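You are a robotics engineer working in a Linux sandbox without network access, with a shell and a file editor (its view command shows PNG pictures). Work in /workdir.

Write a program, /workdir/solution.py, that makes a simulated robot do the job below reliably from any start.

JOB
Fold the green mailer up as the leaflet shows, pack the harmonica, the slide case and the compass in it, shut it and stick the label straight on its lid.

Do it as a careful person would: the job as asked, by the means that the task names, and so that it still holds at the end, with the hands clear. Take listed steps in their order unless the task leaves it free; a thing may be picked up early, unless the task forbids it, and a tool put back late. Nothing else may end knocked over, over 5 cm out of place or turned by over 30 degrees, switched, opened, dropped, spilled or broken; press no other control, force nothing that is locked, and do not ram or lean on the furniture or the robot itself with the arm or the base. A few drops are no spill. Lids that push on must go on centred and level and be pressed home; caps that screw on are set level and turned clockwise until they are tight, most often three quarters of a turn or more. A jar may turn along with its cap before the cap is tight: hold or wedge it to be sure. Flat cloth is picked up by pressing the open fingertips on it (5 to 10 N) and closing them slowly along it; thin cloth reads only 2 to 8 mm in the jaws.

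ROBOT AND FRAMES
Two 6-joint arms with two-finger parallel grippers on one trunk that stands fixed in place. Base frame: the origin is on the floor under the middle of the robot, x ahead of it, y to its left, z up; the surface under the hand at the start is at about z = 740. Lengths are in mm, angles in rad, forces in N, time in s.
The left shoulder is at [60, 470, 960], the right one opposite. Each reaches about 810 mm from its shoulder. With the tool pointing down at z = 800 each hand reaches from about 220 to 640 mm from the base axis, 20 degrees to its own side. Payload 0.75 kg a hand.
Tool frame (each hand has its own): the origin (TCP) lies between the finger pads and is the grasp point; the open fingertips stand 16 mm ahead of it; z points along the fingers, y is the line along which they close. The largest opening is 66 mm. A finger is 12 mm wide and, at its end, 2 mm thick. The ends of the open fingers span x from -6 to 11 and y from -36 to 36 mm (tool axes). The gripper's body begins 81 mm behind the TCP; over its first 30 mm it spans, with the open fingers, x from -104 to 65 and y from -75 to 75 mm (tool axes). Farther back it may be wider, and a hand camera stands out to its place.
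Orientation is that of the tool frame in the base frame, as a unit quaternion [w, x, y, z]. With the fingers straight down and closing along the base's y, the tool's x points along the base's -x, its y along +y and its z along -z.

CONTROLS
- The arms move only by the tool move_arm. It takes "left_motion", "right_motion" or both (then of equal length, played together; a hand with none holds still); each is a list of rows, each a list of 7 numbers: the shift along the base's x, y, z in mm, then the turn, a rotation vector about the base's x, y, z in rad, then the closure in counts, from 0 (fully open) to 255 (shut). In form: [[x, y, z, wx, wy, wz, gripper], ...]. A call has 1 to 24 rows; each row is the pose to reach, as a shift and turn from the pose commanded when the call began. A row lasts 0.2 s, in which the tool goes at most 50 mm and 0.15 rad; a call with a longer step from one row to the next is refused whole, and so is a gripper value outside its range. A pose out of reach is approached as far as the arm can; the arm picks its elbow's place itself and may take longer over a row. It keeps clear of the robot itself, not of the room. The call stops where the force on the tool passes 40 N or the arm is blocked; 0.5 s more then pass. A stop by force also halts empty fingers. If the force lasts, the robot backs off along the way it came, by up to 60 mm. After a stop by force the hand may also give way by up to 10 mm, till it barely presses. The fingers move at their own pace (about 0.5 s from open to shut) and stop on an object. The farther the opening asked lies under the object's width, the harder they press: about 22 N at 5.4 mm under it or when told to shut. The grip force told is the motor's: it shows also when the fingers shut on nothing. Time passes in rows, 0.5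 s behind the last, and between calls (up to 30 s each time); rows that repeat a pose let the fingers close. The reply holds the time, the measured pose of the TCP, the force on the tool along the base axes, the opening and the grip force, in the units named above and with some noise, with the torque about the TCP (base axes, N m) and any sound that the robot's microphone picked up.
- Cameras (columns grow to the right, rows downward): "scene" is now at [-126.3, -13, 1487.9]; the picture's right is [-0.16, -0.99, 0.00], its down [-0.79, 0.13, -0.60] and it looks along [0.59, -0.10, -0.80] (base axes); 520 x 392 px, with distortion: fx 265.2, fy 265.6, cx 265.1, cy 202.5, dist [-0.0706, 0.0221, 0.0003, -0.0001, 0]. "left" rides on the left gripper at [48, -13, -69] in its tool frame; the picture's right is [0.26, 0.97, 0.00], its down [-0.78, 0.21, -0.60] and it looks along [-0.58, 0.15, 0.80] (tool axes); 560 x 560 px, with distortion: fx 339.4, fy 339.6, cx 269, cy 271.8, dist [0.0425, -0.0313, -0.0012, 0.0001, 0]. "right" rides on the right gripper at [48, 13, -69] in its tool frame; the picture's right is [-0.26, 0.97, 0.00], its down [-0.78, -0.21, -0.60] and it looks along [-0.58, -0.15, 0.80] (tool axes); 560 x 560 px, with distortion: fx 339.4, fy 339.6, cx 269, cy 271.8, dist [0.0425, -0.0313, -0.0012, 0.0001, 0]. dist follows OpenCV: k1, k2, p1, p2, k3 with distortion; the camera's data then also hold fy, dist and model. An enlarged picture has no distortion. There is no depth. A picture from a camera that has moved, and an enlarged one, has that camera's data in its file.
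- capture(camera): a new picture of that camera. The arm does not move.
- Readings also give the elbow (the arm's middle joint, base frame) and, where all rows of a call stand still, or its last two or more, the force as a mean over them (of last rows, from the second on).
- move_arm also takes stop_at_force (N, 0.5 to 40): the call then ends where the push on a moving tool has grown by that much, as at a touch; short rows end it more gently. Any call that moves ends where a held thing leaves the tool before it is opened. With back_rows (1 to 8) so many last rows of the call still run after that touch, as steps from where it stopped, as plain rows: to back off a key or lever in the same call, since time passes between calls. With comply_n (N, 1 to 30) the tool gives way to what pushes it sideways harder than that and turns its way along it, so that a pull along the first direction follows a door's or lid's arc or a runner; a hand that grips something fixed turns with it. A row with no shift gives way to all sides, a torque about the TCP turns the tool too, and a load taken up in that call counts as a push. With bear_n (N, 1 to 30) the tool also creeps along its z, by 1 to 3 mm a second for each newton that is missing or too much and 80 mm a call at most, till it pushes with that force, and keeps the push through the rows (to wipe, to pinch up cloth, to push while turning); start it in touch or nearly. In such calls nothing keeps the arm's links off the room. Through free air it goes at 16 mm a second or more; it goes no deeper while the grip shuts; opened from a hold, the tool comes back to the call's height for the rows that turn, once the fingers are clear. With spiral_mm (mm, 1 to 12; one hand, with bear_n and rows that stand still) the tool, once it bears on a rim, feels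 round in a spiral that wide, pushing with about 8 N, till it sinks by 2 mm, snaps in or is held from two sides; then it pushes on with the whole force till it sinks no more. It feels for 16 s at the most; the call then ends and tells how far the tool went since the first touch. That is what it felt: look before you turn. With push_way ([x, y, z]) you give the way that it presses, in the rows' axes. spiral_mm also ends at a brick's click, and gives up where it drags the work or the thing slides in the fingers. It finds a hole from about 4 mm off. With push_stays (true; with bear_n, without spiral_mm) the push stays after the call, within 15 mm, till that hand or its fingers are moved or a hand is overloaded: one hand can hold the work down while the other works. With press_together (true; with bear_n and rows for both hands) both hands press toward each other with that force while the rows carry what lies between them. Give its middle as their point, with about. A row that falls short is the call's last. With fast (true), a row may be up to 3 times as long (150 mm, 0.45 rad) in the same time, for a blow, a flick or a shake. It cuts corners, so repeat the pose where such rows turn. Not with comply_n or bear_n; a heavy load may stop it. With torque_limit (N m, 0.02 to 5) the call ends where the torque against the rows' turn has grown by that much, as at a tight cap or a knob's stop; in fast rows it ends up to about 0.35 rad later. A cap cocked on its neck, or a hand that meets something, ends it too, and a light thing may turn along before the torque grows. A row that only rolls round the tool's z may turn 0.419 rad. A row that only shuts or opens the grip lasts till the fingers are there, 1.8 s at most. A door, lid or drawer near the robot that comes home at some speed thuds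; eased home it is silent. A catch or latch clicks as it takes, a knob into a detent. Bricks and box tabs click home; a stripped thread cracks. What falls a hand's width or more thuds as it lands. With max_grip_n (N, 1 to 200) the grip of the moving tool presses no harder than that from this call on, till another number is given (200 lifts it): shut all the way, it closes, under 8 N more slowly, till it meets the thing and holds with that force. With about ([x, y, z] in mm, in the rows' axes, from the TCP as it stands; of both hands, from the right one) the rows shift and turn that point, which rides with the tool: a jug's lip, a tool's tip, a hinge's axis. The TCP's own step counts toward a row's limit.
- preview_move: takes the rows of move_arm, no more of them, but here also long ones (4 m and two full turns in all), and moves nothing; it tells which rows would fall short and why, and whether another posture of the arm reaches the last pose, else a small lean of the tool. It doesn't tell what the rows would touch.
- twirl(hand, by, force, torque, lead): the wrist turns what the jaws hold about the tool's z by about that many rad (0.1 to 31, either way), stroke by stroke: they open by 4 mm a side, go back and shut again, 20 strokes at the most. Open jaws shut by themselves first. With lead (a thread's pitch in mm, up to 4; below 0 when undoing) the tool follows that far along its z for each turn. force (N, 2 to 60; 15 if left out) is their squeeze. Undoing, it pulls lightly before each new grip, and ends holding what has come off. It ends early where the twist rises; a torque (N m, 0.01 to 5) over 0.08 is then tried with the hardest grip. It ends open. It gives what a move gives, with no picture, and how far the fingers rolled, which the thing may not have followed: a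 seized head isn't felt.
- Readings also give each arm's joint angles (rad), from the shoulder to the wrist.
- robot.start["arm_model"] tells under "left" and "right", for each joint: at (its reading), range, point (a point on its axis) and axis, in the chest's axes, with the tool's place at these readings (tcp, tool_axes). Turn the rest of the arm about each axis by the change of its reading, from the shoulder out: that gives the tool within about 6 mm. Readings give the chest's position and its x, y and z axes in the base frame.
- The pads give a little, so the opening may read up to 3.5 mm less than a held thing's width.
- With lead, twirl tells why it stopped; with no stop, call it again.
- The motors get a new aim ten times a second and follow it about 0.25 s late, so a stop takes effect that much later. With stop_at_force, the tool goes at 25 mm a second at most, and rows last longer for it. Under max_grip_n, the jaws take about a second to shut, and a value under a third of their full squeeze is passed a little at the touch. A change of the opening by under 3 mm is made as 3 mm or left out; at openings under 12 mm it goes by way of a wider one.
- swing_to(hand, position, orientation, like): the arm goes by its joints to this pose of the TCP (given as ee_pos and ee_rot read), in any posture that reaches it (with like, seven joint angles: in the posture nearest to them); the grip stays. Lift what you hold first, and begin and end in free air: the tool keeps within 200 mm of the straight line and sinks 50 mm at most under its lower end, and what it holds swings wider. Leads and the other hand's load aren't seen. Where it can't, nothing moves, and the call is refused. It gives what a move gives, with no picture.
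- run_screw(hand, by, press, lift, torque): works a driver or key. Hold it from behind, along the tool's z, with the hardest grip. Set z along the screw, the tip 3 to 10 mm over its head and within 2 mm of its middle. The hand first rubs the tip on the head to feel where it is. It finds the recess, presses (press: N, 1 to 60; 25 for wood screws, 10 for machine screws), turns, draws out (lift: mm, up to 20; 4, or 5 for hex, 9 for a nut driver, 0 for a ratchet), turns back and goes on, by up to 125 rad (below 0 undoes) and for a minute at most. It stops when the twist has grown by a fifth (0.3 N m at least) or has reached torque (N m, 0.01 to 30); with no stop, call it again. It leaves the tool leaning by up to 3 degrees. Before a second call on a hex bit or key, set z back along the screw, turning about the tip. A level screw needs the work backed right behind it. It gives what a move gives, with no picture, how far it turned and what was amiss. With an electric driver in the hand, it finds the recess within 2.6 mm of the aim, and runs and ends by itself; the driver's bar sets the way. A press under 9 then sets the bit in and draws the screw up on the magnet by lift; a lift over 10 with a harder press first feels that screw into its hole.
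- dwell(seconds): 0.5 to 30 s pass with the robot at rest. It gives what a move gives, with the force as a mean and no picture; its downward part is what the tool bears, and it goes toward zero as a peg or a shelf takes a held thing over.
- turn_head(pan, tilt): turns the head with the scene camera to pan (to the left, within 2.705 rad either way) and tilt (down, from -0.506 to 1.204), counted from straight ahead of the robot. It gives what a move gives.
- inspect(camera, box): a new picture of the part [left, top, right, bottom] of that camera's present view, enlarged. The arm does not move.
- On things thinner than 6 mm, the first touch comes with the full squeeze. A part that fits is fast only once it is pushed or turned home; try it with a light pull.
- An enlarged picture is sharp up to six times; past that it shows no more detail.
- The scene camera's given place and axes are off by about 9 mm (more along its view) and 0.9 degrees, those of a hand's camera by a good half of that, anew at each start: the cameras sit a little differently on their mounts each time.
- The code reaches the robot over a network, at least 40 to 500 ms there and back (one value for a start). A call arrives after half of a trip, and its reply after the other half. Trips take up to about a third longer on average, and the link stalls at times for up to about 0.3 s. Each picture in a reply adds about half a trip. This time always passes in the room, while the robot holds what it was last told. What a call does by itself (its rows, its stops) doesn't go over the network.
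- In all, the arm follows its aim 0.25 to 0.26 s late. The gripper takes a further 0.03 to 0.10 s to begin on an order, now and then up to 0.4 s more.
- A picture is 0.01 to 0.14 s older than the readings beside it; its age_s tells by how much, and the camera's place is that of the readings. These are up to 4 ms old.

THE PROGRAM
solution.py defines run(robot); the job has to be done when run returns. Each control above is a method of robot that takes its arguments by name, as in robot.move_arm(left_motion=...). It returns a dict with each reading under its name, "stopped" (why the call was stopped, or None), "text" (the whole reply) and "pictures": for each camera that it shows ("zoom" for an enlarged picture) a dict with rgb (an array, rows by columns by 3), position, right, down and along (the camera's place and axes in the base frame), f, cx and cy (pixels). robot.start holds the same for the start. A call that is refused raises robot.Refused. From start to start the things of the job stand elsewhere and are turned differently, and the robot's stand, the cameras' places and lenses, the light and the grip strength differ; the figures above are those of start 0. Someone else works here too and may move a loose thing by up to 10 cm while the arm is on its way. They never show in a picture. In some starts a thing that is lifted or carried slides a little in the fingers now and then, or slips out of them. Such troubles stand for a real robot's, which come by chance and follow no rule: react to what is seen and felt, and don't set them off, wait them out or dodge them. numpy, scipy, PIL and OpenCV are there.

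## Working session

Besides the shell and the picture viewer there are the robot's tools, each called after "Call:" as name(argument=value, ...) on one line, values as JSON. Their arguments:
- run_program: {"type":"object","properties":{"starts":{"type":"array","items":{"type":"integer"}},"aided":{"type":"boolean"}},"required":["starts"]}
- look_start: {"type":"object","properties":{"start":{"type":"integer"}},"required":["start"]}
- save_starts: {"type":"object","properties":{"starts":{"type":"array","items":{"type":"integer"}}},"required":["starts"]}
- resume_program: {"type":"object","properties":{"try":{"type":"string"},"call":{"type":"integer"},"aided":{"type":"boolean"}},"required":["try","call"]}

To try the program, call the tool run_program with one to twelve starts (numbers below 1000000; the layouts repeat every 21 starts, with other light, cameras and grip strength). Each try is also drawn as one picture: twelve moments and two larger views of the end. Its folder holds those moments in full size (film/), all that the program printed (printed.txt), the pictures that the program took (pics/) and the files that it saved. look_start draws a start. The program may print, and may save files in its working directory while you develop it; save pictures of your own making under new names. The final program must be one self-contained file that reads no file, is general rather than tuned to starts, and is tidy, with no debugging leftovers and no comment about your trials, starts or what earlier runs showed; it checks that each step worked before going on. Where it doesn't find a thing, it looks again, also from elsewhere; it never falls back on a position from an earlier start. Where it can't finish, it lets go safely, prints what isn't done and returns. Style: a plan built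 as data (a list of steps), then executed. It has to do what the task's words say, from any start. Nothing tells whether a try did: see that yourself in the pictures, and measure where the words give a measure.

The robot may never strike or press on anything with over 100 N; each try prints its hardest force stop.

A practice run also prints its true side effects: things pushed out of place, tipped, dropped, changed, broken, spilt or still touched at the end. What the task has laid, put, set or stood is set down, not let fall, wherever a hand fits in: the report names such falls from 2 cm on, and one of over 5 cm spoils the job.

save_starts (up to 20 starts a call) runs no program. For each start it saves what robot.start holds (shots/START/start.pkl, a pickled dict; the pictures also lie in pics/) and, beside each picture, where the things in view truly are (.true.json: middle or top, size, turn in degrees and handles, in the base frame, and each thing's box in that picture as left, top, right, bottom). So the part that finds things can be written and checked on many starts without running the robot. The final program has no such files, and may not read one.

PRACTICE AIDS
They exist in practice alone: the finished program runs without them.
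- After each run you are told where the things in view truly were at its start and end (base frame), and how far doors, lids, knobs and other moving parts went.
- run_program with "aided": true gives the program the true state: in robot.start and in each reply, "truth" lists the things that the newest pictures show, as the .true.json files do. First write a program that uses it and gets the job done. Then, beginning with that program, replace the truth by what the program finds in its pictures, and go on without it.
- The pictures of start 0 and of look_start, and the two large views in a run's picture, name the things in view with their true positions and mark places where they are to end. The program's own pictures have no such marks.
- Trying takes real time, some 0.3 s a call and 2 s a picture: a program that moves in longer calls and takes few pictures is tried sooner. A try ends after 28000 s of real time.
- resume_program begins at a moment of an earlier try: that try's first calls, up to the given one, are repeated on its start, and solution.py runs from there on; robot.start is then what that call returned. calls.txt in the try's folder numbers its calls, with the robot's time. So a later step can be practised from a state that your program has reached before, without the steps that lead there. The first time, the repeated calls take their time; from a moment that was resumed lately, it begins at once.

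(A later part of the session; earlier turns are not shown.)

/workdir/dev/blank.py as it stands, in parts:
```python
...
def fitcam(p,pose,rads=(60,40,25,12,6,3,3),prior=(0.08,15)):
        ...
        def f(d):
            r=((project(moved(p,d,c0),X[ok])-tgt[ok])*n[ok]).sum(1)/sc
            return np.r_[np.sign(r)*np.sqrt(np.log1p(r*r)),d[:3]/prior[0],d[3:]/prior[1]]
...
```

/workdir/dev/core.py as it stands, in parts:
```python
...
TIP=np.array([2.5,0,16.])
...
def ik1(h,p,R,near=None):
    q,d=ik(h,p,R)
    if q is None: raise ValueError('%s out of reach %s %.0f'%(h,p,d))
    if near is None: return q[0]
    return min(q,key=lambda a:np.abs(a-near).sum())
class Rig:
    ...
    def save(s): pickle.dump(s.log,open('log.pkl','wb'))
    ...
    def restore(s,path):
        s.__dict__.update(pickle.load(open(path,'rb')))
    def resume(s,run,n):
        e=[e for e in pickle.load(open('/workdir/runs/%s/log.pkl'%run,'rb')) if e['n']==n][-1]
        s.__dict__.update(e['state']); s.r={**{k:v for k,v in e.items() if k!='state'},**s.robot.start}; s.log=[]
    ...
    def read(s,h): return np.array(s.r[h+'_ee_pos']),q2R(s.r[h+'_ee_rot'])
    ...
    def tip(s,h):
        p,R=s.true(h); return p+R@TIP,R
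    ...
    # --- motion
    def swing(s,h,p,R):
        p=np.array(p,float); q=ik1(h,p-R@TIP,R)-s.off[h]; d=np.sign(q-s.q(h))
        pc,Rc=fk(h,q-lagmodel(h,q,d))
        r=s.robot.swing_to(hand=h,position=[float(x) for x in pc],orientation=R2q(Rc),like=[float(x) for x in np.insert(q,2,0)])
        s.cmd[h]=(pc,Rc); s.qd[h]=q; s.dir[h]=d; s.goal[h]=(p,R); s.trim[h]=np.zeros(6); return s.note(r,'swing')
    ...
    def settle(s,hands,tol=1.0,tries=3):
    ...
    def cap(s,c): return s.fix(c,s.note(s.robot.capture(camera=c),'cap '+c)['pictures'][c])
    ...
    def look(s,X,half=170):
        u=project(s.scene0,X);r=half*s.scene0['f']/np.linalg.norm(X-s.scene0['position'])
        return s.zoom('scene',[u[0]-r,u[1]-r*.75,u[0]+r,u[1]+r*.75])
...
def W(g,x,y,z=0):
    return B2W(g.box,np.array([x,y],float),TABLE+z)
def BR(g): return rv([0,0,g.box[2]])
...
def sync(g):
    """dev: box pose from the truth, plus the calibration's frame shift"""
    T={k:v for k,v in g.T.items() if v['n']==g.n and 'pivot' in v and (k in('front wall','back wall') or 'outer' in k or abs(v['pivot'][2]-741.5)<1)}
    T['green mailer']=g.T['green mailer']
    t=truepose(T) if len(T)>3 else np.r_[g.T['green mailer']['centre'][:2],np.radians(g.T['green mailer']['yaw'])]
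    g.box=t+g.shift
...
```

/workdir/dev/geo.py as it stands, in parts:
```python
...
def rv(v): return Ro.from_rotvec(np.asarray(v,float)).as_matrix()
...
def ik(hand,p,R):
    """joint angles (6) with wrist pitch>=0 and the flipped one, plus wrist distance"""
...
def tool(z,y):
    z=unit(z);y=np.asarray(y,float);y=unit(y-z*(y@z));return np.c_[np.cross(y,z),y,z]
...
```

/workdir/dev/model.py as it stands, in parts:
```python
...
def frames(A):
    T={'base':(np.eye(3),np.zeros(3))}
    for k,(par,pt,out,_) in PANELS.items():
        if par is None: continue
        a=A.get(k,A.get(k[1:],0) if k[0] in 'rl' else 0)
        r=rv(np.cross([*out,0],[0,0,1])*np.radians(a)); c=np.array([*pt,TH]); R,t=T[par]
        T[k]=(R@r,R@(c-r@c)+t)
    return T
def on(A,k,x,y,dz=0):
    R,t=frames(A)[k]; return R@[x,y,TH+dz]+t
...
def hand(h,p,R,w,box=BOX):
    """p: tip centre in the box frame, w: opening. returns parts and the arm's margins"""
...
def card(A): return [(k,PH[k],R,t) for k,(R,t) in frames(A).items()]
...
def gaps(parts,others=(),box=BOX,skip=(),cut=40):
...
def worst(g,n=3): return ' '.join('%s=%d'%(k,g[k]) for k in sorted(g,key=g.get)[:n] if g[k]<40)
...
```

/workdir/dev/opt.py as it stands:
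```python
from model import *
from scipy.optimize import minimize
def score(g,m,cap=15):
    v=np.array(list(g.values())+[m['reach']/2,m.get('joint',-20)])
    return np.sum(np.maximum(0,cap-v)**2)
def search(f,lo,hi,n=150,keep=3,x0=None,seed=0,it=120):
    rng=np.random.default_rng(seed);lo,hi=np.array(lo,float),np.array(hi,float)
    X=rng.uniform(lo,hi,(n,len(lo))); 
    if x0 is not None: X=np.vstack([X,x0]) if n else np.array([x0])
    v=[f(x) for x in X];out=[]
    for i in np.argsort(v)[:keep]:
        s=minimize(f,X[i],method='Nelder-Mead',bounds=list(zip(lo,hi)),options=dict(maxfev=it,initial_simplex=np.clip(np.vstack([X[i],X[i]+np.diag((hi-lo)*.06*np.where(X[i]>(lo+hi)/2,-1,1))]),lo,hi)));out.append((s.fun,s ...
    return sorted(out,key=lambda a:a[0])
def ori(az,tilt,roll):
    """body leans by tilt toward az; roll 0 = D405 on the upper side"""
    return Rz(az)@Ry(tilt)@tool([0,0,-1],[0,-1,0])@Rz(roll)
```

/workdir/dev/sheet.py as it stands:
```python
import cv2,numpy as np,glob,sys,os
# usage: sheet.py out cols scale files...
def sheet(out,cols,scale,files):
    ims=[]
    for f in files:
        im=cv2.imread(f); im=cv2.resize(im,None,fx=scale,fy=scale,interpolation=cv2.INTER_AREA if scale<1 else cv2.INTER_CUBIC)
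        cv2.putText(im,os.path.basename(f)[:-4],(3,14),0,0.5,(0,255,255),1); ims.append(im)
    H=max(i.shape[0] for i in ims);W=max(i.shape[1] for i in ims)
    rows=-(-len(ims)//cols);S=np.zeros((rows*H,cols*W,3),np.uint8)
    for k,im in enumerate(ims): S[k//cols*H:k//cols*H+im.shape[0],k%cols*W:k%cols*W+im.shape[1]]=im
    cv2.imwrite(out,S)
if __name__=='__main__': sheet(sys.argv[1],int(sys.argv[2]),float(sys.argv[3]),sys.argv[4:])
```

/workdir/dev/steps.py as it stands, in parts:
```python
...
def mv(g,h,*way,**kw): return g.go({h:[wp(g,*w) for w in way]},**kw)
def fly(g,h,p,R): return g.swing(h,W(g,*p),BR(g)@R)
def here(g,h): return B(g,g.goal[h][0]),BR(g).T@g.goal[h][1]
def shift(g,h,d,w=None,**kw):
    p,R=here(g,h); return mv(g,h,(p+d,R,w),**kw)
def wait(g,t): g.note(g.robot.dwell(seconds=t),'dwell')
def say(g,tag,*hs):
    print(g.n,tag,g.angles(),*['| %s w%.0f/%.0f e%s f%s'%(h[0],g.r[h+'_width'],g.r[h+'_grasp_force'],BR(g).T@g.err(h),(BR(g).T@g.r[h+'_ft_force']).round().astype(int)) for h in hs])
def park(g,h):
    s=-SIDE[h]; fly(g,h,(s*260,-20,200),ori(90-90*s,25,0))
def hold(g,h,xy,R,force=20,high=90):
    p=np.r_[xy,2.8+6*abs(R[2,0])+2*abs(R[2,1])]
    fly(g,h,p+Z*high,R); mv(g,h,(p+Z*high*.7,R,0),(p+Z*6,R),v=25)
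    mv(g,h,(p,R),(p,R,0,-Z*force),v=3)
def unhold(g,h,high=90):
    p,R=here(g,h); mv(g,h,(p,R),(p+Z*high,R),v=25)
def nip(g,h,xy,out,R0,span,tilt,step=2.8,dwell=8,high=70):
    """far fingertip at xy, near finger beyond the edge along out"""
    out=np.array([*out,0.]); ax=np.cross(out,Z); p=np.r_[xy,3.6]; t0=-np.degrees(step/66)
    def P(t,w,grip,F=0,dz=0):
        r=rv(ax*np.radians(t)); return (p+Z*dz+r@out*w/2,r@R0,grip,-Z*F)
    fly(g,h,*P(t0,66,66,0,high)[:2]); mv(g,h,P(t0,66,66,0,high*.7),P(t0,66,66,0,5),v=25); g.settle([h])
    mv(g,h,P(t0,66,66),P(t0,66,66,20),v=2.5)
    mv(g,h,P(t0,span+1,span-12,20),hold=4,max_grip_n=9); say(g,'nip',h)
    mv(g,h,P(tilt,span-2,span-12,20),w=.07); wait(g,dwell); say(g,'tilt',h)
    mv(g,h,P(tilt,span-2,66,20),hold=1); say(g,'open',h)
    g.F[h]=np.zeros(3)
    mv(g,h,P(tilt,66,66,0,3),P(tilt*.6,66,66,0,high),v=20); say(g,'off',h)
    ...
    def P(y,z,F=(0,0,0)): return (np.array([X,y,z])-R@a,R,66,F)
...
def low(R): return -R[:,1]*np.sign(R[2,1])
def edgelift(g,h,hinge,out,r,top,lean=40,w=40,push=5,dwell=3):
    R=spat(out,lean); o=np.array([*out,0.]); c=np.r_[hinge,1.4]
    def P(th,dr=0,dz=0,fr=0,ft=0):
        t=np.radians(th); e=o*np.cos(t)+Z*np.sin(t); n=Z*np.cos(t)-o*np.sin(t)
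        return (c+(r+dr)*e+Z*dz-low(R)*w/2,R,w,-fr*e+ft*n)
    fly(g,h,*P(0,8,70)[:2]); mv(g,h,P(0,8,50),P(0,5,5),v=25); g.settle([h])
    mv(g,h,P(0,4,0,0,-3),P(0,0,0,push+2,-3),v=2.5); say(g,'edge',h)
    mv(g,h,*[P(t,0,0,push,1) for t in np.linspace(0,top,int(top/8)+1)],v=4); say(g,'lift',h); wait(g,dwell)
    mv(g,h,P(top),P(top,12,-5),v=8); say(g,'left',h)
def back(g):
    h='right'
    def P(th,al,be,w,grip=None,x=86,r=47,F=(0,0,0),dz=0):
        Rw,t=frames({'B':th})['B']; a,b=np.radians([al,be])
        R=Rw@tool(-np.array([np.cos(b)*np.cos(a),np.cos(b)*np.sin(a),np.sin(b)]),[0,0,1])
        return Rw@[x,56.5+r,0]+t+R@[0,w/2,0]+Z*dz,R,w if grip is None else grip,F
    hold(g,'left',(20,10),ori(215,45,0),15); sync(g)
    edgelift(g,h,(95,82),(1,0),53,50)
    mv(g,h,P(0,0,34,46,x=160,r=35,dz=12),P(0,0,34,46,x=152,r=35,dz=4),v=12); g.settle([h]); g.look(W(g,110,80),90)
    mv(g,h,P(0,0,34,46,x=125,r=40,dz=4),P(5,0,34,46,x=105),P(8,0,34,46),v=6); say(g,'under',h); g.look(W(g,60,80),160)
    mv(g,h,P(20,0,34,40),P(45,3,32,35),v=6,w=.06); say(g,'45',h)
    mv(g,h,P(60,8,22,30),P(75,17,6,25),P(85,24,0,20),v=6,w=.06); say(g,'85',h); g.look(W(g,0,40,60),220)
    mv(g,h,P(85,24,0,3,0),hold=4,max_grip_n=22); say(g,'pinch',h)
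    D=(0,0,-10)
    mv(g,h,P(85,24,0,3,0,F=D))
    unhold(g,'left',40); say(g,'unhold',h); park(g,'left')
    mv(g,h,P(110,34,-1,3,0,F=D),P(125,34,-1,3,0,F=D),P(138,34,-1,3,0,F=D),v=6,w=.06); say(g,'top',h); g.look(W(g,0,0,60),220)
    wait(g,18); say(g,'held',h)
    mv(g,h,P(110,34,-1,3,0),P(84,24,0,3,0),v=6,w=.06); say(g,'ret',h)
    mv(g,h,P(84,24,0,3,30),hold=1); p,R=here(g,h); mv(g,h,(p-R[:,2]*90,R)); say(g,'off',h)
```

```bash
cd /workdir; python - <<'E'
s=open('dev/core.py').read()
s=s.replace('''    def swing(s,h,p,R):
        p=np.array(p,float); q=ik1(h,p-R@TIP,R)-s.off[h]''','''    def swing(s,h,p,R,flip=False):
        p=np.array(p,float); q=ik(h,p-R@TIP,R)[0][int(flip)]-s.off[h]''')
open('dev/core.py','w').write(s)
s=open('dev/steps.py').read()
s=s.replace("def fly(g,h,p,R): return g.swing(h,W(g,*p),BR(g)@R)","def fly(g,h,p,R,flip=False): return g.swing(h,W(g,*p),BR(g)@R,flip)")
s=s.replace("lean=40,w=40,push=5,dwell=3","lean=10,w=66,push=6,dwell=3").replace("return (c+(r+dr)*e+Z*dz-low(R)*w/2","return (c+(r+dr)*e+Z*dz-n-low(R)*w/2").replace("P(0,4,0,0,-3),P(0,0,0,push+2,-3)","P(0,3,0,0,-3),P(0,0,0,push+1,-3)")
s=s.replace("""    edgelift(g,h,(95,82),(1,0),53,50)
""","""    edgelift(g,h,(95,82),(1,0),53,50)
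    back2(g,P)
def back2(g,P):
    h='right'
    p,R=here(g,h); mv(g,h,(p+[60,0,90],R)); fly(g,h,*P(0,0,34,46,x=190,r=35,dz=110)[:2],flip=True); sync(g); see(g,h)
""")
s+='''def see(g,h):
    c=g.cap(h); f=fitcam(c,g.box,rads=(12,6,3,3))
    if f is not None: print('cam err deg',np.degrees(f['d'][:3]),'mm',f['d'][3:],'at tip',BR(g).T@(rv(f['d'][:3])@(g.tip(h)[0]-c['position'])+c['position']+f['d'][3:]-g.tip(h)[0]))
'''
open('dev/steps.py','w').write(s)
E
cat > solution.py <<'E'
import sys; sys.path.insert(0,'/workdir/dev')
from steps import *
def run(robot):
    g=Rig(robot); g.restore('/workdir/runs/008_start11/state_cal.pkl')
    try:
        back(g); sync(g)
    finally: g.save()
E
```

```text
(no output)
```

Call:
resume_program(try="008_start11", call=35, aided=true)

```text
start 11: the program ran to its end; ended at 149 s after 32 calls; force stops 0; side effects: none; picture: runs/027_start11/film.png
truly, at the start (base frame, mm): green mailer middle [356.0, -4.0, 741.0], turned -90.0 degrees; harmonica middle [379.0, -297.0, 757.0], turned 5.0 degrees; green mailer inside top [360.0, -4.0, 743.0], turned -90.0 degrees; slide case middle [365.0, -468.0, 756.0], turned 6.0 degrees; compass middle [402.0, -382.0, 756.0], turned -18.0 degrees; label middle [367.0, 372.0, 815.0], turned -97.0 degrees; green mailer front wall middle [271.0, -4.0, 741.0], turned to 0.0 degrees (shut 90.0, open 0.0); green mailer left front ear middle [272.0, 116.0, 741.0], turned to -0.0 degrees (shut 90.0, open 0.0); green mailer left outer wall middle [357.0, 123.0, 741.0], turned to -0.0 degrees (shut 90.0, open 0.0); green mailer right front ear middle [271.0, -123.0, 741.0], turned to -0.0 degrees (shut 90.0, open 0.0); green mailer back wall middle [442.0, -5.0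, 741.0], turned to -0.0 degrees (shut 90.0, open 0.0); green mailer right outer wall middle [355.0, -132.0, 741.0], turned to -0.0 degrees (shut 90.0, open 0.0); green mailer left wall top middle [357.0, 156.0, 741.0], turned to 0.0 degrees (shut 90.0, open 0.0); green mailer left back ear middle [441.0, 115.0, 741.0], turned to 0.0 degrees (shut 90.0, open 0.0); green mailer right wall top middle [355.0, -164.0, 741.0], turned to 0.0 degrees (shut 90.0, open 0.0); green mailer left inner wall middle [357.0, 187.0, 741.0], turned to 0.0 degrees (shut 90.0, open 0.0)
truly, at the end (base frame, mm): green mailer middle [365.0, 18.0, 742.0], turned -96.0 degrees; harmonica middle [379.0, -297.0, 757.0], turned 5.0 degrees; green mailer inside top [369.0, 17.0, 743.0], turned -96.0 degrees; slide case middle [365.0, -468.0, 756.0], turned 6.0 degrees; compass middle [402.0, -382.0, 756.0], turned -18.0 degrees; label middle [367.0, 372.0, 815.0], turned -97.0 degrees; green mailer right lid wing middle [430.0, -97.0, 854.0], turned to 0.0 degrees (shut 90.0, open 0.0); green mailer right back ear middle [414.0, -107.0, 769.0], turned to 1.1 degrees (shut 90.0, open 0.0); green mailer right inner wall middle [346.0, -173.0, 744.0], turned to 0.6 degrees (shut 90.0, open 0.0); green mailer right wall top middle [349.0, -141.0, 742.0], turned to 1.1 degrees (shut 90.0, open 0.0); green mailer right outer wall middle [352.0, -109.0, 742.0], turned to 0.6 degrees (shut 90.0, open 0.0); green mailer right front ear middle [269.0, -93.0, 742.0], turned to 1.3 degrees (shut 90.0, open 0.0); green mailer lid middle [441.0, 10.0, 853.0], turned to -0.7 degrees (shut 90.0, open 0.0); green mailer back wall middle [426.0, 12.0, 770.0], turned to 80.2 degrees (shut 90.0, open 0.0);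 green mailer left lid wing middle [452.0, 118.0, 853.0], turned to -1.2 degrees (shut 90.0, open 0.0); keepsake board middle [382.0, -382.0, 744.0], turned 2.0 degrees
truly, parts that move: green mailer front wall turns from 90 (shut) to 0 (open) degrees: 0 at the start, 0 to 0 on the way, -0 at the end; green mailer left front ear turns from 90 (shut) to 0 (open) degrees: -0 at the start, -0 to -0 on the way, 0 at the end; green mailer left outer wall turns from 90 (shut) to 0 (open) degrees: -0 at the start, -0 to -0 on the way, 0 at the end; green mailer right front ear turns from 90 (shut) to 0 (open) degrees: -0 at the start, -0 to 2.9 on the way, 1.3 at the end; green mailer back wall turns from 90 (shut) to 0 (open) degrees: -0 at the start, -0 to 139 on the way, 80.2 at the end; green mailer right outer wall turns from 90 (shut) to 0 (open) degrees: -0 at the start, -0 to 4.5 on the way, 0.6 at the end; green mailer left wall top turns from 90 (shut) to 0 (open) degrees: 0 at the start, 0 to 0 on the way, 0 at the end; green mailer left back ear turns from 90 (shut) to 0 (open) degrees: 0 at the start, 0 to 0 on the way, 0 at the end
44 edge box 355,-2,741,-90/0  | r w66/0 e[-0.9 -2.  -0.1] f[16 -8  7]
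45 lift box 355,-2,741,-90/0 rbe=50 | r w66/0 e[-3.1 -2.2  1.2] f[10 -6  6]
47 left box 355,-2,741,-90/0 rbe=25 | r w66/0 e[ 0.6 -0.9 -0.9] f[-6  7 -2]
cam err deg [-0.1 -0.3 -0.2] mm [ 0.2  1.4 -0. ] at tip [-1.2  0.8  0.1]
53 under box 355,-2,741,-90/0 B=4 rbe=34 | r w47/1 e[ 7.1  5.6 -3.3] f[11 -6  8]
55 45 box 355,-2,741,-90/0 B=30 rbe=36 | r w36/2 e[  9.4   5.2 -10.2] f[ -1  10 -10]
56 85 box 355,-1,741,-90/0 B=71 rbe=28 | r w20/2 e[10.1 10.6 -4. ] f[ 7  4 -6]
58 pinch box 355,-1,741,-90/0 B=75 rbe=4 | r w4/24 e[ 9.7  7.3 -3.2] f[12 -5  6]
60 unhold box 355,-1,742,-90/0 B=78 rbe=2 | r w3/22 e[ 9.7  5.5 -3.2] f[ 4  5 16]
62 top box 363,11,744,-98/2 rfe=1 B=137 ro=1 rbe=-7 | r w2/20 e[ 1.5 -1.7 -1.4] f[-4  5  9]
64 held box 362,9,744,-98/2 rfe=1 B=139 ro=1 rbe=-7 | r w2/20 e[ 2.6 -3.4 -2. ] f[-4  1 11]
65 ret box 363,18,755,-95/6 rfe=2 B=82 ro=4 rt=1 rbe=-5 | r w2/21 e[ 1.4 -0.1 -1.7] f[ 2 -6  3]
67 off box 365,18,742,-96/0 rfe=1 B=80 rt=1 lw=-1 rbe=1 | r w30/0 e[ 2.3 -1.8 -2.3] f[-4  6 -5]
```

```bash
cd /workdir; python dev/sheet.py pics/a.png 2 0.95 $(ls runs/027_start11/pics/*zoom.png | tail -4)
```

```text
(no output)
```

View /workdir/pics/a.png

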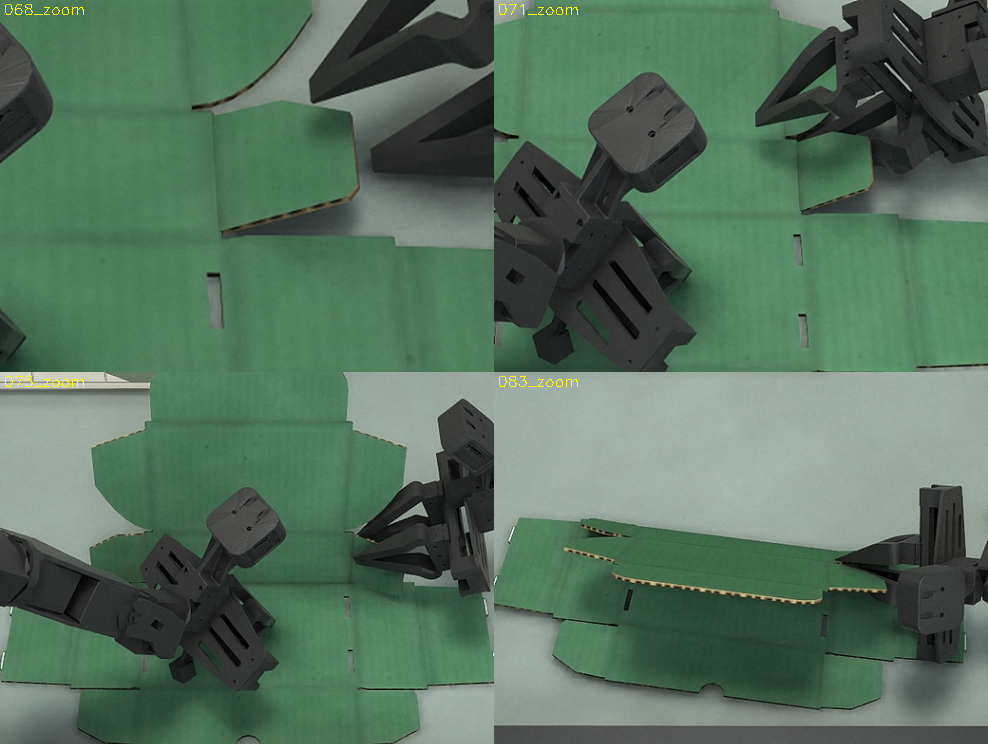

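```bash
cd /workdir
cd dev; cat > t1.py <<'E'
from opt import *
np.set_printoptions(precision=0,suppress=True)
box=(365,0,-np.pi/2)
def rp(th,X=40,side=20,ln=10):
    R=Ry(side)@Rx(ln)@ori(0,0,0); t=np.radians(th); e=np.array([0,-np.cos(t),np.sin(t)]); n=np.array([0,np.sin(t),np.cos(t)])
    return np.array([X,-56.5,1.4])+(58 if th<50 else 50)*e-n*3-R@[0,33,0],R
RH={th:hand('right',*rp(th),66,box) for th in (0,45,90,120,143)}
for th,(p,m) in RH.items(): print(th,m['q'],worst(gaps(p,card({'B':80,'F':th}),box,skip=('f+/F',)),4))
def evh(x):
    parts,m=hand('left',[*x[3:],5],ori(*x[:3]),0,box); g={}
    for th in RH:
        for k,v in gaps(parts,card({'B':86,'F':th})+RH[th][0],box,skip=('f+/base','f-/base')).items(): g[k]=min(v,g.get(k,99))
    return g,m
for s,x in search(lambda x:score(*evh(x),cap=16),(150,20,-180,-60,-5),(230,65,180,10,30),n=200,keep=5,it=90):
    g,m=evh(x); print(x,int(s),m.get('q'),int(m['reach']),worst(g,4))
E
time python t1.py
```

```text
0 [ 63.  33. 108.   0.  17. -26.] r:f-/base=4 r:f-/F=6 r:rail/robot=8 r:f+/rfe=26
45 [ 61.  28. 106.   2.  24. -29.] r:rail/robot=22 r:f+/rfe=27 r:f-/F=35 r:f-/base=36
90 [ 56.  30. 100.   5.  28. -36.] r:f+/rfe=24 r:f+/base=39
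120 [ 53.  33.  96.   7.  29. -40.] r:rail/L=19 r:rail/rw=20 r:rail/T=25 r:f+/rfe=27
143 [ 52.  36.  94.   8.  29. -43.] r:rail/L=6 r:rail/rw=6 r:f-/rw=12 r:f-/L=12
[ 212.   20. -141.  -27.   21.] 449 [ 53.  42.  88.   3.  30. 133.] 120 l:rail/L=1 l:rail/lw=5 l:f+/F=7 l:body/r:d405=9
[195.  27. 111.  -7.  26.] 465 [  51.   44.   87.   24.   27. -155.] 116 l:cam/L=0 l:f-/F=7 l:f+/F=9 l:body/r:d405=9
[177.  28. 179.   8.  10.] 494 [ 50.  47.  82.  34.  35. 112.] 101 l:rail/L=0 l:f+/F=1 l:body/r:d405=10 l:body/lw=13
[179.  35. -95. -36.  14.] 707 [44. 42. 95. 57. 30. -0.] 145 l:brk/lw=0 l:f+/F=2 l:f-/F=5 l:f+/lfe=5
[224.  24. 115. -54.  22.] 777 [  53.   38.   98.   -9.   20. -100.] 153 l:f-/F=-1 l:f+/F=3 l:d405/r:d405=5 l:f-/lfe=5
real	0m17.583s
user	0m17.156s
sys	0m0.134s
```

```bash
cd /workdir/dev; cat > t1.py <<'E'
from opt import *
np.set_printoptions(precision=0,suppress=True)
box=(365,0,-np.pi/2)
for top in (70,85):
  def evh(x):
    parts,m=hand('left',[*x[3:],5],ori(*x[:3]),0,box); g={}
    for th in (45,top):
        for k,v in gaps(parts,card({'B':th,'F':85}),box,skip=('f+/base','f-/base')).items(): g[k]=min(v,g.get(k,99))
    return g,m
  for s,x in search(lambda x:score(*evh(x),cap=18),(170,20,-180,-25,0),(260,65,180,20,30),n=250,keep=4,it=90):
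    g,m=evh(x); print(top,x,int(s),m.get('q'),int(m['reach']),worst(g,4))
E
time python t1.py
```

```text
70 [258.  28. 168.  14.  24.] 0 [ 64.  51.  74. -33.  43. -94.] 77 l:d405/F=18 l:rail/F=18 l:f+/F=21 l:f-/F=22
70 [193.  22.  10. -15.   1.] 0 [ 53.  43.  88.  18.  30. -49.] 119 l:rail/lw=19 l:rail/L=19 l:rail/F=20 l:cam/lfe=23
70 [245.  30. 158. -19.  23.] 0 [ 61.  43.  90. -39.  27. -90.] 127 l:d405/F=18 l:rail/F=19 l:f+/F=20 l:rail/lfe=20
70 [212.  22.  18. -10.  16.] 0 [ 55.  44.  86.   3.  28. -23.] 113 l:rail/lw=18 l:rail/F=18 l:cam/F=19 l:cam/lfe=19
85 [258.  28. 168.  14.  24.] 0 [ 64.  51.  74. -33.  43. -94.] 77 l:d405/F=18 l:rail/F=18 l:f+/F=21 l:f-/F=22
85 [245.  30. 158. -19.  23.] 0 [ 61.  43.  90. -39.  27. -90.] 127 l:d405/F=18 l:rail/F=19 l:f+/F=20 l:rail/lfe=20
85 [ 253.   23. -179.   -6.   20.] 3 [  61.   47.   80.  -26.   39. -118.] 94 l:f+/F=16 l:cam/L=17 l:d405/F=17 l:rail/F=18
85 [257.  20.  79.   9.   9.] 7 [ 63.  50.  72. -21.  47. -16.] 72 l:cam/F=16 l:f-/F=16 l:rail/F=16 l:rail/L=18
real	0m9.619s
user	0m9.575s
sys	0m0.084s
```

```bash
cd /workdir/dev; cat > t1.py <<'E'
from opt import *
np.set_printoptions(precision=0,suppress=True)
box=(356,0,-np.pi/2)
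def rp(th,X,side,ln,roll):
    R=Ry(side)@Rx(ln)@ori(0,0,roll); t=np.radians(th); e=np.array([0,-np.cos(t),np.sin(t)]); n=np.array([0,np.sin(t),np.cos(t)])
    return np.array([X,-56.5,1.4])+(58 if th<50 else 50)*e-n*3+R@[0,33 if roll else -33,0],R
for side,roll in ((10,180),(0,180),(20,0)):
  RH={th:hand('right',*rp(th,30,side,5,roll),66,box) for th in (0,45,90,120,143)}
  print(side,roll,[(th,int(m['reach']),int(m['joint']),worst(gaps(p,card({'F':th}),box,skip=('f+/F','f-/F','f-/base','f+/base')),1)) for th,(p,m) in RH.items()])
  def evh(x):
    parts,m=hand('left',[*x[3:],5],ori(*x[:3]),0,box); g={}
    for th in RH:
        for k,v in gaps(parts,card({'F':th})+RH[th][0],box,skip=('f+/base','f-/base')).items(): g[k]=min(v,g.get(k,99))
    return g,m
  for s,x in search(lambda x:score(*evh(x),cap=16),(130,20,-180,-5,0),(200,55,180,20,20),n=80,keep=2,it=70):
    g,m=evh(x); print('  ',x,int(s),m.get('q'),int(m['reach']),worst(g,4))
E
time python t1.py
```

```text
10 180 [(0, 149, 20, 'r:rail/robot=9'), (45, 141, 22, 'r:rail/robot=23'), (90, 121, 27, 'r:f-/rfe=34'), (120, 107, 30, 'r:f-/rfe=33'), (143, 99, 29, 'r:f+/B=33')]
   [147.  38. 135.  -5.  19.] 0 [ 42.  54.  71.  46.  57. 118.] 70 l:f+/F=16 l:cam/r:f+=17 l:f-/B=18 l:d405/lt=19
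   [149.  47. -51.  -3.  18.] 21 [ 40.  56.  72.  57.  59. -64.] 72 l:d405/r:rail=11 l:rail/lbe=14 l:rail/B=15 l:f-/F=15
0 180 [(0, 115, 15, 'r:rail/robot=9'), (45, 108, 17, 'r:rail/robot=23'), (90, 88, 22, ''), (120, 75, 24, 'r:f-/rfe=39'), (143, 68, 23, 'r:f+/B=36')]
   [155.  40. 137.  -5.  19.] 24 [ 42.  51.  78.  53.  51. 115.] 90 l:f+/F=13 l:body/r:cam=13 l:rail/r:cam=13 l:d405/lt=14
   [149.  42. 133.  -5.  17.] 33 [ 41.  54.  74.  53.  56. 116.] 78 l:rail/r:cam=12 l:f+/F=13 l:body/r:cam=13 l:d405/lt=13
20 0 [(0, 178, 34, 'r:rail/robot=9'), (45, 170, 39, 'r:rail/robot=23'), (90, 148, 38, 'r:f+/rfe=30'), (120, 134, 35, 'r:f+/rfe=30'), (143, 125, 32, 'r:f-/B=29')]
   [ 148.   34. -178.   -3.   20.] 0 [44. 54. 70. 41. 57. 76.] 66 l:f-/B=15 l:f+/F=15 l:cam/r:f-=16 l:d405/lw=17
   [150.  41. -85.  -3.  18.] 0 [ 42.  54.  72.  50.  56. -24.] 72 l:f-/F=15 l:f+/B=15 l:rail/r:f-=16 l:rail/lbe=17
real	0m16.254s
user	0m15.873s
sys	0m0.074s
```

```bash
cd /workdir; python - <<'E'
s=open('dev/steps.py').read()
s=s[:s.index('def nip(')]
s+='''def brace(g,h,F): p,R=here(g,h); mv(g,h,(p,R,0,F))
def see(g,h):
    c=g.cap(h); f=fitcam(c,g.box,rads=(12,6,3,3))
    if f is not None: print('cam err deg',np.degrees(f['d'][:3]),'mm',f['d'][3:],'at tip',BR(g).T@(rv(f['d'][:3])@(g.tip(h)[0]-c['position'])+c['position']+f['d'][3:]-g.tip(h)[0]))
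def spat(out,lean,flip=1):
    """open gripper leaning outward, lower finger as a spatula, D405 to the back"""
    out=np.array([*out,0.]); t=np.radians(lean); return tool(-out*np.sin(t)-Z*np.cos(t),out*np.sign(out[0])*flip)
def low(R): return -R[:,1]*np.sign(R[2,1])
def edgelift(g,h,hinge,out,r,top,R,push=6,need=1,high=70):
    o=np.array([*out,0.]); c=np.r_[hinge,1.4]; f=R[:,1]*np.sign(R[:,1]@o)*33; side=6*abs(R[2,0])
    def P(th,dr=0,fr=0,ft=0,dn=-1,dz=0):
        t=np.radians(th); e=o*np.cos(t)+Z*np.sin(t); n=Z*np.cos(t)-o*np.sin(t)
        return (c+(r+dr)*e+Z*(dz+side)+dn*n-f,R,66,-fr*e+ft*n)
    fly(g,h,*P(0,8,dz=high)[:2]); mv(g,h,P(0,8,dz=high*.7),P(0,5,dz=5),v=25); g.settle([h])
    mv(g,h,P(0,3,0,-3),P(0,0,push+1,-3),v=2.5); say(g,'edge',h)
    mv(g,h,*[P(t,0,push,need) for t in np.linspace(0,top,int(top/8)+1)],v=4); say(g,'lift',h)
    return P
def front(g):
    h='right'; R=Ry(10)@Rx(5)@ori(0,0,180)
    hold(g,'left',(-3,19),ori(148,38,150),18); brace(g,'left',(0,-5,-18)); sync(g)
    P=edgelift(g,h,(30,-56.5),(0,-1),58.8,40,R,push=11,need=3)
    brace(g,'left',(0,-2,-18))
    mv(g,h,P(48,-1,4,4,-3),*[P(t,-8,0,4,-3) for t in np.linspace(60,138,9)],v=8); say(g,'top',h); wait(g,18); say(g,'held',h)
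    mv(g,h,*[P(t,-6,dn=-3) for t in np.linspace(130,70,5)],v=10); shift(g,h,Z*50); say(g,'rel',h)
    unhold(g,'left')
def back(g):
    h='right'
    def P(th,al,be,w,grip=None,x=86,r=43,F=(0,0,0),dz=0):
        Rw,t=frames({'B':th})['B']; a,b=np.radians([al,be])
        R=Rw@tool(-np.array([np.cos(b)*np.cos(a),np.cos(b)*np.sin(a),np.sin(b)]),[0,0,1])
        return Rw@[x,56.5+r,0]+t+R@[0,w/2,0]+Z*dz,R,w if grip is None else grip,Rw@F
    park(g,h); hold(g,'left',(0,20),ori(248,28,165),18); sync(g)
    E=edgelift(g,h,(95,82),(1,0),53,68,spat((1,0),10,-1)); wait(g,8)
    mv(g,h,E(68),E(68,12),E(60,40,dz=50),v=12); say(g,'ear',h)
    fly(g,h,*P(0,0,30,66,x=190,r=35,dz=110)[:2],flip=True); sync(g)
    mv(g,h,P(0,0,30,66,x=160,r=35,dz=30),P(0,0,30,66,x=145,r=38,dz=5),v=20); g.settle([h]); say(g,'at',h)
    mv(g,h,P(0,0,30,66,x=110,r=40,dz=3),P(4,0,30,66,x=98,F=(-3,0,1)),v=6); say(g,'under',h); g.look(W(g,100,80),120)
    mv(g,h,P(20,0,28,60,x=94,F=(-3,0,5)),P(45,6,24,45,x=90,F=(-3,0,4)),v=6,w=.06); say(g,'45',h)
    mv(g,h,P(60,15,16,35,x=88,F=(-3,0,3)),P(75,26,6,28,x=86,F=(-3,0,3)),P(85,34,0,22,x=85,F=(-3,0,3)),v=6,w=.06); say(g,'85',h); g.look(W(g,60,50,40),150)
    mv(g,h,P(85,34,0,3,0,x=85),hold=4,max_grip_n=22); say(g,'pinch',h)
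    def Q(th):
        w=P(th,34,0,3,0,x=85); return (*w[:3],-Z*8)
    mv(g,h,Q(85))
    unhold(g,'left',60); say(g,'unhold',h); park(g,'left')
    mv(g,h,*[Q(t) for t in np.linspace(85,140,8)],v=6,w=.06); say(g,'top',h); g.look(W(g,0,0,60),220)
    wait(g,18); say(g,'held',h)
    mv(g,h,*[Q(t) for t in np.linspace(140,85,5)],P(85,34,0,3,0,x=85),v=6,w=.06); say(g,'ret',h)
    mv(g,h,P(85,34,0,3,30,x=85),hold=1); p,R=here(g,h); mv(g,h,(p-R[:,2]*90,R)); say(g,'off',h)
'''
open('dev/steps.py','w').write(s)
E
cat > solution.py <<'E'
import sys; sys.path.insert(0,'/workdir/dev')
from steps import *
def run(robot):
    g=Rig(robot); g.restore('/workdir/runs/008_start11/state_cal.pkl')
    try:
        front(g); sync(g); back(g); sync(g)
    finally: g.save()
E
cd dev; python -c "
from steps import *
print(spat((1,0),10,-1), spat((-1,0),10,-1))"
```

```text
[[ 0.  -1.  -0.2]
 [-1.   0.  -0. ]
 [ 0.   0.2 -1. ]] [[-0.  -1.   0.2]
 [-1.   0.  -0. ]
 [ 0.  -0.2 -1. ]]
```

Call:
resume_program(try="008_start11", call=35, aided=true)

```text
start 11: the program ran to its end; ended at 214 s after 48 calls; force stops 0; side effects: none; picture: runs/028_start11/film.png
truly, at the start (base frame, mm): green mailer middle [356.0, -4.0, 741.0], turned -90.0 degrees; harmonica middle [379.0, -297.0, 757.0], turned 5.0 degrees; green mailer inside top [360.0, -4.0, 743.0], turned -90.0 degrees; slide case middle [365.0, -468.0, 756.0], turned 6.0 degrees; compass middle [402.0, -382.0, 756.0], turned -18.0 degrees; label middle [367.0, 372.0, 815.0], turned -97.0 degrees; green mailer front wall middle [271.0, -4.0, 741.0], turned to 0.0 degrees (shut 90.0, open 0.0); green mailer left front ear middle [272.0, 116.0, 741.0], turned to -0.0 degrees (shut 90.0, open 0.0);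 green mailer left outer wall middle [357.0, 123.0, 741.0], turned to -0.0 degrees (shut 90.0, open 0.0); green mailer right front ear middle [271.0, -123.0, 741.0], turned to -0.0 degrees (shut 90.0, open 0.0); green mailer back wall middle [442.0, -5.0, 741.0], turned to -0.0 degrees (shut 90.0, open 0.0); green mailer right outer wall middle [355.0, -132.0, 741.0], turned to -0.0 degrees (shut 90.0, open 0.0); green mailer left wall top middle [357.0, 156.0, 741.0], turned to 0.0 degrees (shut 90.0, open 0.0); green mailer left back ear middle [441.0, 115.0, 741.0], turned to 0.0 degrees (shut 90.0, open 0.0); green mailer right wall top middle [355.0, -164.0, 741.0], turned to 0.0 degrees (shut 90.0, open 0.0); green mailer left inner wall middle [357.0, 187.0, 741.0], turned to 0.0 degrees (shut 90.0, open 0.0)
truly, at the end (base frame, mm): green mailer middle [348.0, 9.0, 741.0], turned -85.0 degrees; harmonica middle [379.0, -297.0, 757.0], turned 5.0 degrees; green mailer inside top [352.0, 9.0, 743.0], turned -85.0 degrees; slide case middle [365.0, -468.0, 756.0], turned 6.0 degrees; compass middle [402.0, -382.0, 756.0], turned -18.0 degrees; label middle [367.0, 372.0, 815.0], turned -97.0 degrees; green mailer right lid wing middle [437.0, -92.0, 853.0], turned to 0.0 degrees (shut 90.0, open 0.0); green mailer right back ear middle [416.0, -105.0, 770.0], turned to 11.1 degrees (shut 90.0, open 0.0); green mailer right inner wall middle [365.0, -182.0, 742.0], turned to 0.1 degrees (shut 90.0, open 0.0); green mailer right wall top middle [362.0, -150.0, 742.0], turned to 0.0 degrees (shut 90.0, open 0.0); green mailer right outer wall middle [359.0, -118.0, 742.0], turned to 0.6 degrees (shut 90.0, open 0.0); green mailer right front ear middle [275.0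, -118.0, 742.0], turned to 1.0 degrees (shut 90.0, open 0.0); green mailer lid middle [427.0, 16.0, 852.0], turned to -0.7 degrees (shut 90.0, open 0.0); green mailer left lid wing middle [418.0, 124.0, 853.0], turned to 0.0 degrees (shut 90.0, open 0.0); green mailer back wall middle [410.0, 15.0, 770.0], turned to 78.5 degrees (shut 90.0, open 0.0); green mailer tuck flap middle [444.0, 18.0, 930.0], turned to 0.0 degrees (shut 90.0, open 0.0)
truly, parts that move: green mailer front wall turns from 90 (shut) to 0 (open) degrees: 0 at the start, 0 to 0.7 on the way, 0.6 at the end; green mailer left front ear turns from 90 (shut) to 0 (open) degrees: -0 at the start, -0 to -0 on the way, 0 at the end; green mailer left outer wall turns from 90 (shut) to 0 (open) degrees: -0 at the start, -0 to 0.1 on the way, 0.1 at the end; green mailer right front ear turns from 90 (shut) to 0 (open) degrees: -0 at the start, -0 to 1 on the way, 1 at the end; green mailer back wall turns from 90 (shut) to 0 (open) degrees: -0 at the start, -0 to 135.9 on the way, 78.5 at the end; green mailer right outer wall turns from 90 (shut) to 0 (open) degrees: -0 at the start, -0 to 0.9 on the way, 0.6 at the end; green mailer left wall top turns from 90 (shut) to 0 (open) degrees: 0 at the start, 0 to 0 on the way, 0 at the end; green mailer left back ear turns from 90 (shut) to 0 (open) degrees: 0 at the start, 0 to 0.1 on the way, 0.1 at the end
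45 edge box 354,-3,741,-90/0  | r w66/0 e[0.1 1.2 2.3] f[  6 -19   0]
46 lift box 355,-4,741,-89/0  | r w66/0 e[10.4 21.8 -2.2] f[ 1  0 -4]
48 top box 355,-4,741,-89/0  | r w66/0 e[ 3.7  4.7 -3.5] f[ 5 -4  1]
49 held box 355,-4,741,-89/0  | r w66/0 e[ 3.   6.9 -3.9] f[ 2 -1  1]
51 rel box 355,-4,741,-89/0  | r w66/0 e[-0.2 -0.5 -1.6] f[ 0  0 -4]
62 edge box 354,-2,741,-89/0  | r w66/0 e[-1.7 -1.6 -0.1] f[13 -5  6]
63 lift box 353,-1,741,-89/0 rbe=62 | r w66/0 e[ 2.2 -1.5 -2.9] f[10 -7  6]
65 ear box 353,-1,741,-89/0 rbe=35 | r w66/0 e[-1.2  0.7  0.5] f[ 1 -1 -4]
68 at box 353,-1,741,-89/0 rbe=35 | r w66/0 e[-0.6  0.3 -0.7] f[ 2 -5  3]
69 under box 353,-1,741,-89/0 rbe=50 | r w66/0 e[0.4 2.1 1. ] f[ 5  0 -4]
71 45 box 353,-1,741,-89/0 B=30 rbe=52 | r w47/4 e[ 6.4  4.4 -5.8] f[ 4 10 -2]
72 85 box 352,1,741,-88/0 B=74 rbe=34 | r w23/2 e[ 8.7  7.1 -3.4] f[12  4 -4]
74 pinch box 352,1,741,-88/0 B=79 rbe=2 | r w3/23 e[ 9.   4.3 -3. ] f[11 -7  5]
76 unhold box 352,2,742,-88/0 B=79 rbe=2 | r w3/22 e[ 8.7  4.3 -3. ] f[ 4  4 15]
78 top box 347,7,743,-86/1 B=135 | r w3/22 e[3.3 2.8 2. ] f[ 3  2 21]
80 held box 346,7,743,-86/1 B=135 | r w3/22 e[3.1 2.4 2.2] f[ 0  5 18]
81 ret box 348,8,746,-85/2 rfe=1 B=82 rbe=4 | r w2/20 e[0.5 0.2 0.9] f[ 0  0 -4]
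83 off box 348,9,741,-85/0 rfe=1 B=78 rbe=11 | r w30/0 e[-0.8 -1.2 -1.9] f[-3  5 -4]
```

```bash
cd /workdir
python - <<'E'
s=open('dev/steps.py').read()
a=s.index("    mv(g,h,P(20,0,28,60,x=94"); b=s.index("    mv(g,h,P(85,34,0,3,0,x=85),hold=4")
s=s[:a]+'''    mv(g,h,P(20,0,28,60,x=96,F=(-2,0,5)),P(55,6,20,45,x=96,F=(-2,0,4)),v=6,w=.06); say(g,'55',h); wait(g,4)
    mv(g,h,P(12,0,24,45,x=100),P(12,0,24,45,x=82),v=8,w=.08); say(g,'in',h)
    mv(g,h,P(45,6,20,40,x=82,F=(0,0,3)),P(60,15,14,35,x=82,F=(0,0,3)),P(75,28,6,28,x=82,F=(0,0,3)),P(85,40,0,22,x=82,F=(0,0,3)),v=6,w=.06); say(g,'85',h); g.look(W(g,60,50,40),150)
'''+s[b:].replace("34,0,3","40,0,3").replace("x=85","x=82").replace("85,140,8","85,144,8").replace("140,85,5","144,85,5")
open('dev/steps.py','w').write(s)
E
cd dev; cat > t1.py <<'E'
from opt import *
np.set_printoptions(precision=0,suppress=True)
box=(356,0,-np.pi/2)
def P(th,al,be,w,x=82,r=43,s=1,flip=1):
    Rw,t=frames({'B':th})['B']; a,b=np.radians([al,be])
    R=Rw@tool(-np.array([s*np.cos(b)*np.cos(a),np.cos(b)*np.sin(a),np.sin(b)]),[0,0,s*flip])
    return Rw@[s*x,56.5+r,0]+t+R@[0,s*flip*w/2,0],R,w
for a in [(12,0,24,45),(45,6,20,40),(60,15,14,35),(75,28,6,28),(85,40,0,22),(144,40,0,3),(144,46,0,3),(144,40,-4,3)]:
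    p,R,w=P(*a);parts,m=hand('right',p,R,w,box);g=gaps(parts,card({'B':a[0],'F':82}),box,skip=('f+/B','f-/B','f+/rbe','f-/rbe'))
    print(a,m['q'],int(m['reach']),worst(g,4))
E
python t1.py; cd ..; cat > solution.py <<'E'
import sys; sys.path.insert(0,'/workdir/dev')
from steps import *
def run(robot):
    g=Rig(robot); g.resume('021_start11',99)
    try:
        g.F['right']=np.zeros(3); shift(g,'right',Z*60); unhold(g,'left'); sync(g); back(g); sync(g)
    finally: g.save()
E
```

```text
(12, 0, 24, 45) [ 28.  49.  99. 106.  53. -70.] 157 r:rail/table=-2 r:f-/L=6 r:f-/rw=7 r:f-/ro=13
(45, 6, 20, 40) [  30.   46.  108.  120.   57. -115.] 193 r:f-/L=5 r:f-/rw=5 r:rail/table=13 r:f-/ro=17
(60, 15, 14, 35) [  29.   46.  107.  112.   57. -126.] 190 r:f-/rw=1 r:f-/L=3 r:cam/ro=22 r:cam/rt=22
(75, 28, 6, 28) [  29.   42.  105.   96.   51. -128.] 180 r:f-/rw=0 r:f-/L=0 r:d405/rw=11 r:rail/rw=15
(85, 40, 0, 22) [  32.   39.  102.   79.   44. -119.] 170 r:f-/L=1 r:f-/rw=1 r:rail/rw=3 r:d405/T=4
(144, 40, 0, 3) [ 48.  42. 127. 171.  57. 121.] 272 r:rail/table=-5 r:rail/rfe=-3 r:f-/L=1 r:f+/L=1
(144, 46, 0, 3) [  52.   40.  127. -178.   52.  116.] 272 r:d405/T=-8 r:rail/rfe=-5 r:rail/rw=-1 r:rail/table=0
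(144, 40, -4, 3) [ 47.  40. 126. 167.  51. 123.] 270 r:rail/rfe=0 r:f+/L=0 r:f+/rw=0 r:f-/L=2
```

```bash
cd /workdir/dev; cat > t1.py <<'E'
from opt import *
np.set_printoptions(precision=0,suppress=True)
box=(360,0,-np.pi/2)
def ev(x,th,X,r):
    R=ori(*x); A={'B':th,'rbe':25,'F':84}; p=on(A,'B',X,56.5+r,-4)
    n=frames(A)['B'][0][:,2]
    parts,m=hand('right',p,R,0,box); g=gaps(parts,card(A),box,skip=('f+/L','f-/L','f+/rw','f-/rw'))
    g['behind']=np.degrees(np.arcsin(R[:,2]@n))-8
    return g,m
for roll in (0,90,180,-90):
  for th,X in ((40,95),(65,90),(90,80),(115,60),(144,40)):
    s,x=search(lambda x:score(*ev((*x[:2],roll+x[2]),th,X,135),cap=18),(0,20,-35),(100,115,35),n=60,keep=1,it=70)[0]
    g,m=ev((*x[:2],roll+x[2]),th,X,135); print(roll,th,x,int(s),m.get('q'),int(m['reach']),worst(g,2))
def evh(x):
    parts,m=hand('left',[*x[3:],5],ori(*x[:3]),0,box); g={}
    for th in (100,120,143):
        for k,v in gaps(parts,card({'B':th,'F':84}),box,skip=('f+/base','f-/base','f+/lo','f-/lo','f+/lt','f-/lt')).items(): g[k]=min(v,g.get(k,99))
    return g,m
for s,x in search(lambda x:score(*evh(x),cap=18),(160,30,-180,-130,-35),(210,65,180,-105,0),n=80,keep=3,it=60):
    g,m=evh(x); print(x,int(s),m.get('q'),int(m['reach']),worst(g,3))
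E
time python t1.py
```

```text
0 40 [ 7. 97. 22.] 553 [  18.   69.   65.  103.   87. -114.] 55 behind=2 r:cam/table=17
0 65 [ 27.  79. -35.] 111 [  20.   60.   61.   77.   90. -157.] 45 behind=10 r:f-/T=17
0 90 [26. 86.  5.] 0 [  23.   52.   80.   86.   89. -128.] 95 r:f-/T=17 behind=17
0 115 [51. 64. 35.] 0 [ 33.  52.  65.  58.  93. -87.] 55 r:f+/T=18 r:f-/T=23
0 144 [31. 46. 25.] 0 [ 42.  34.  97.  58.  56. -91.] 149 r:f-/F=18 r:f+/F=18
90 40 [13. 88.  0.] 660 [ 18.  68.  59.  91.  85. -37.] 41 behind=-1 r:rail/table=14
90 65 [26. 79. 17.] 129 [ 20.  60.  61.  77.  89. -14.] 44 behind=10 r:f+/T=17
90 90 [29. 76.  4.] 0 [ 24.  50.  77.  76.  85. -33.] 86 r:f+/T=18 behind=19
90 115 [58. 55. -7.] 0 [ 35.  52.  58.  49.  95. -37.] 39 r:f+/T=17 r:f-/T=27
90 144 [ 64.  46. -32.] 0 [ 43.  49.  68.  42.  85. -65.] 62 r:f-/F=19 r:f+/F=20
180 40 [ 19.  71. -35.] 1064 [19. 65. 53. 72. 81. 29.] 29 behind=-11 r:d405/table=11
180 65 [26. 79.  0.] 126 [20. 60. 61. 77. 89. 58.] 46 behind=10 r:f+/T=16
180 90 [26. 84. -3.] 0 [23. 52. 80. 84. 88. 45.] 94 r:f+/T=17 behind=17
180 115 [47. 65. 34.] 0 [32. 50. 71. 61. 90. 90.] 70 r:f-/T=18 r:f+/T=24
180 144 [31. 46. 25.] 0 [42. 34. 97. 59. 55. 88.] 152 r:f+/F=18 r:f-/F=18
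-90 40 [15. 87.  0.] 630 [ 18.  69.  58.  89.  86. 144.] 38 behind=0 r:rail/table=15
-90 65 [26. 81.  1.] 114 [ 20.  60.  63.  79.  90. 148.] 50 behind=10 r:f-/T=16
-90 90 [29. 76.  4.] 0 [ 24.  49.  79.  76.  85. 146.] 90 r:f-/T=19 behind=19
-90 115 [60. 55. -6.] 0 [ 35.  52.  58.  48.  96. 143.] 39 r:f-/T=17 r:f+/T=27
-90 144 [ 64.  46. -32.] 0 [ 43.  48.  70.  42.  84. 114.] 66 r:f+/F=19 r:f-/F=20
[ 166.   45.  114. -127.  -25.] 146 [ 32.  37. 116.  80.  43. 105.] 224 l:f-/li=8 l:f+/lw=13 l:f+/lfe=13
[ 174.   47.    7. -127.  -11.] 160 [  32.   37.  117.   89.   41. -150.] 231 l:f-/li=9 l:f+/li=11 l:f+/lbe=12
[ 197.   43.  125. -130.   -6.] 164 [ 39.  32. 127. 124.  28.  81.] 271 l:f-/li=9 l:f+/lfe=11 l:f-/lbe=13
real	0m10.841s
user	0m10.956s
sys	0m0.060s
```

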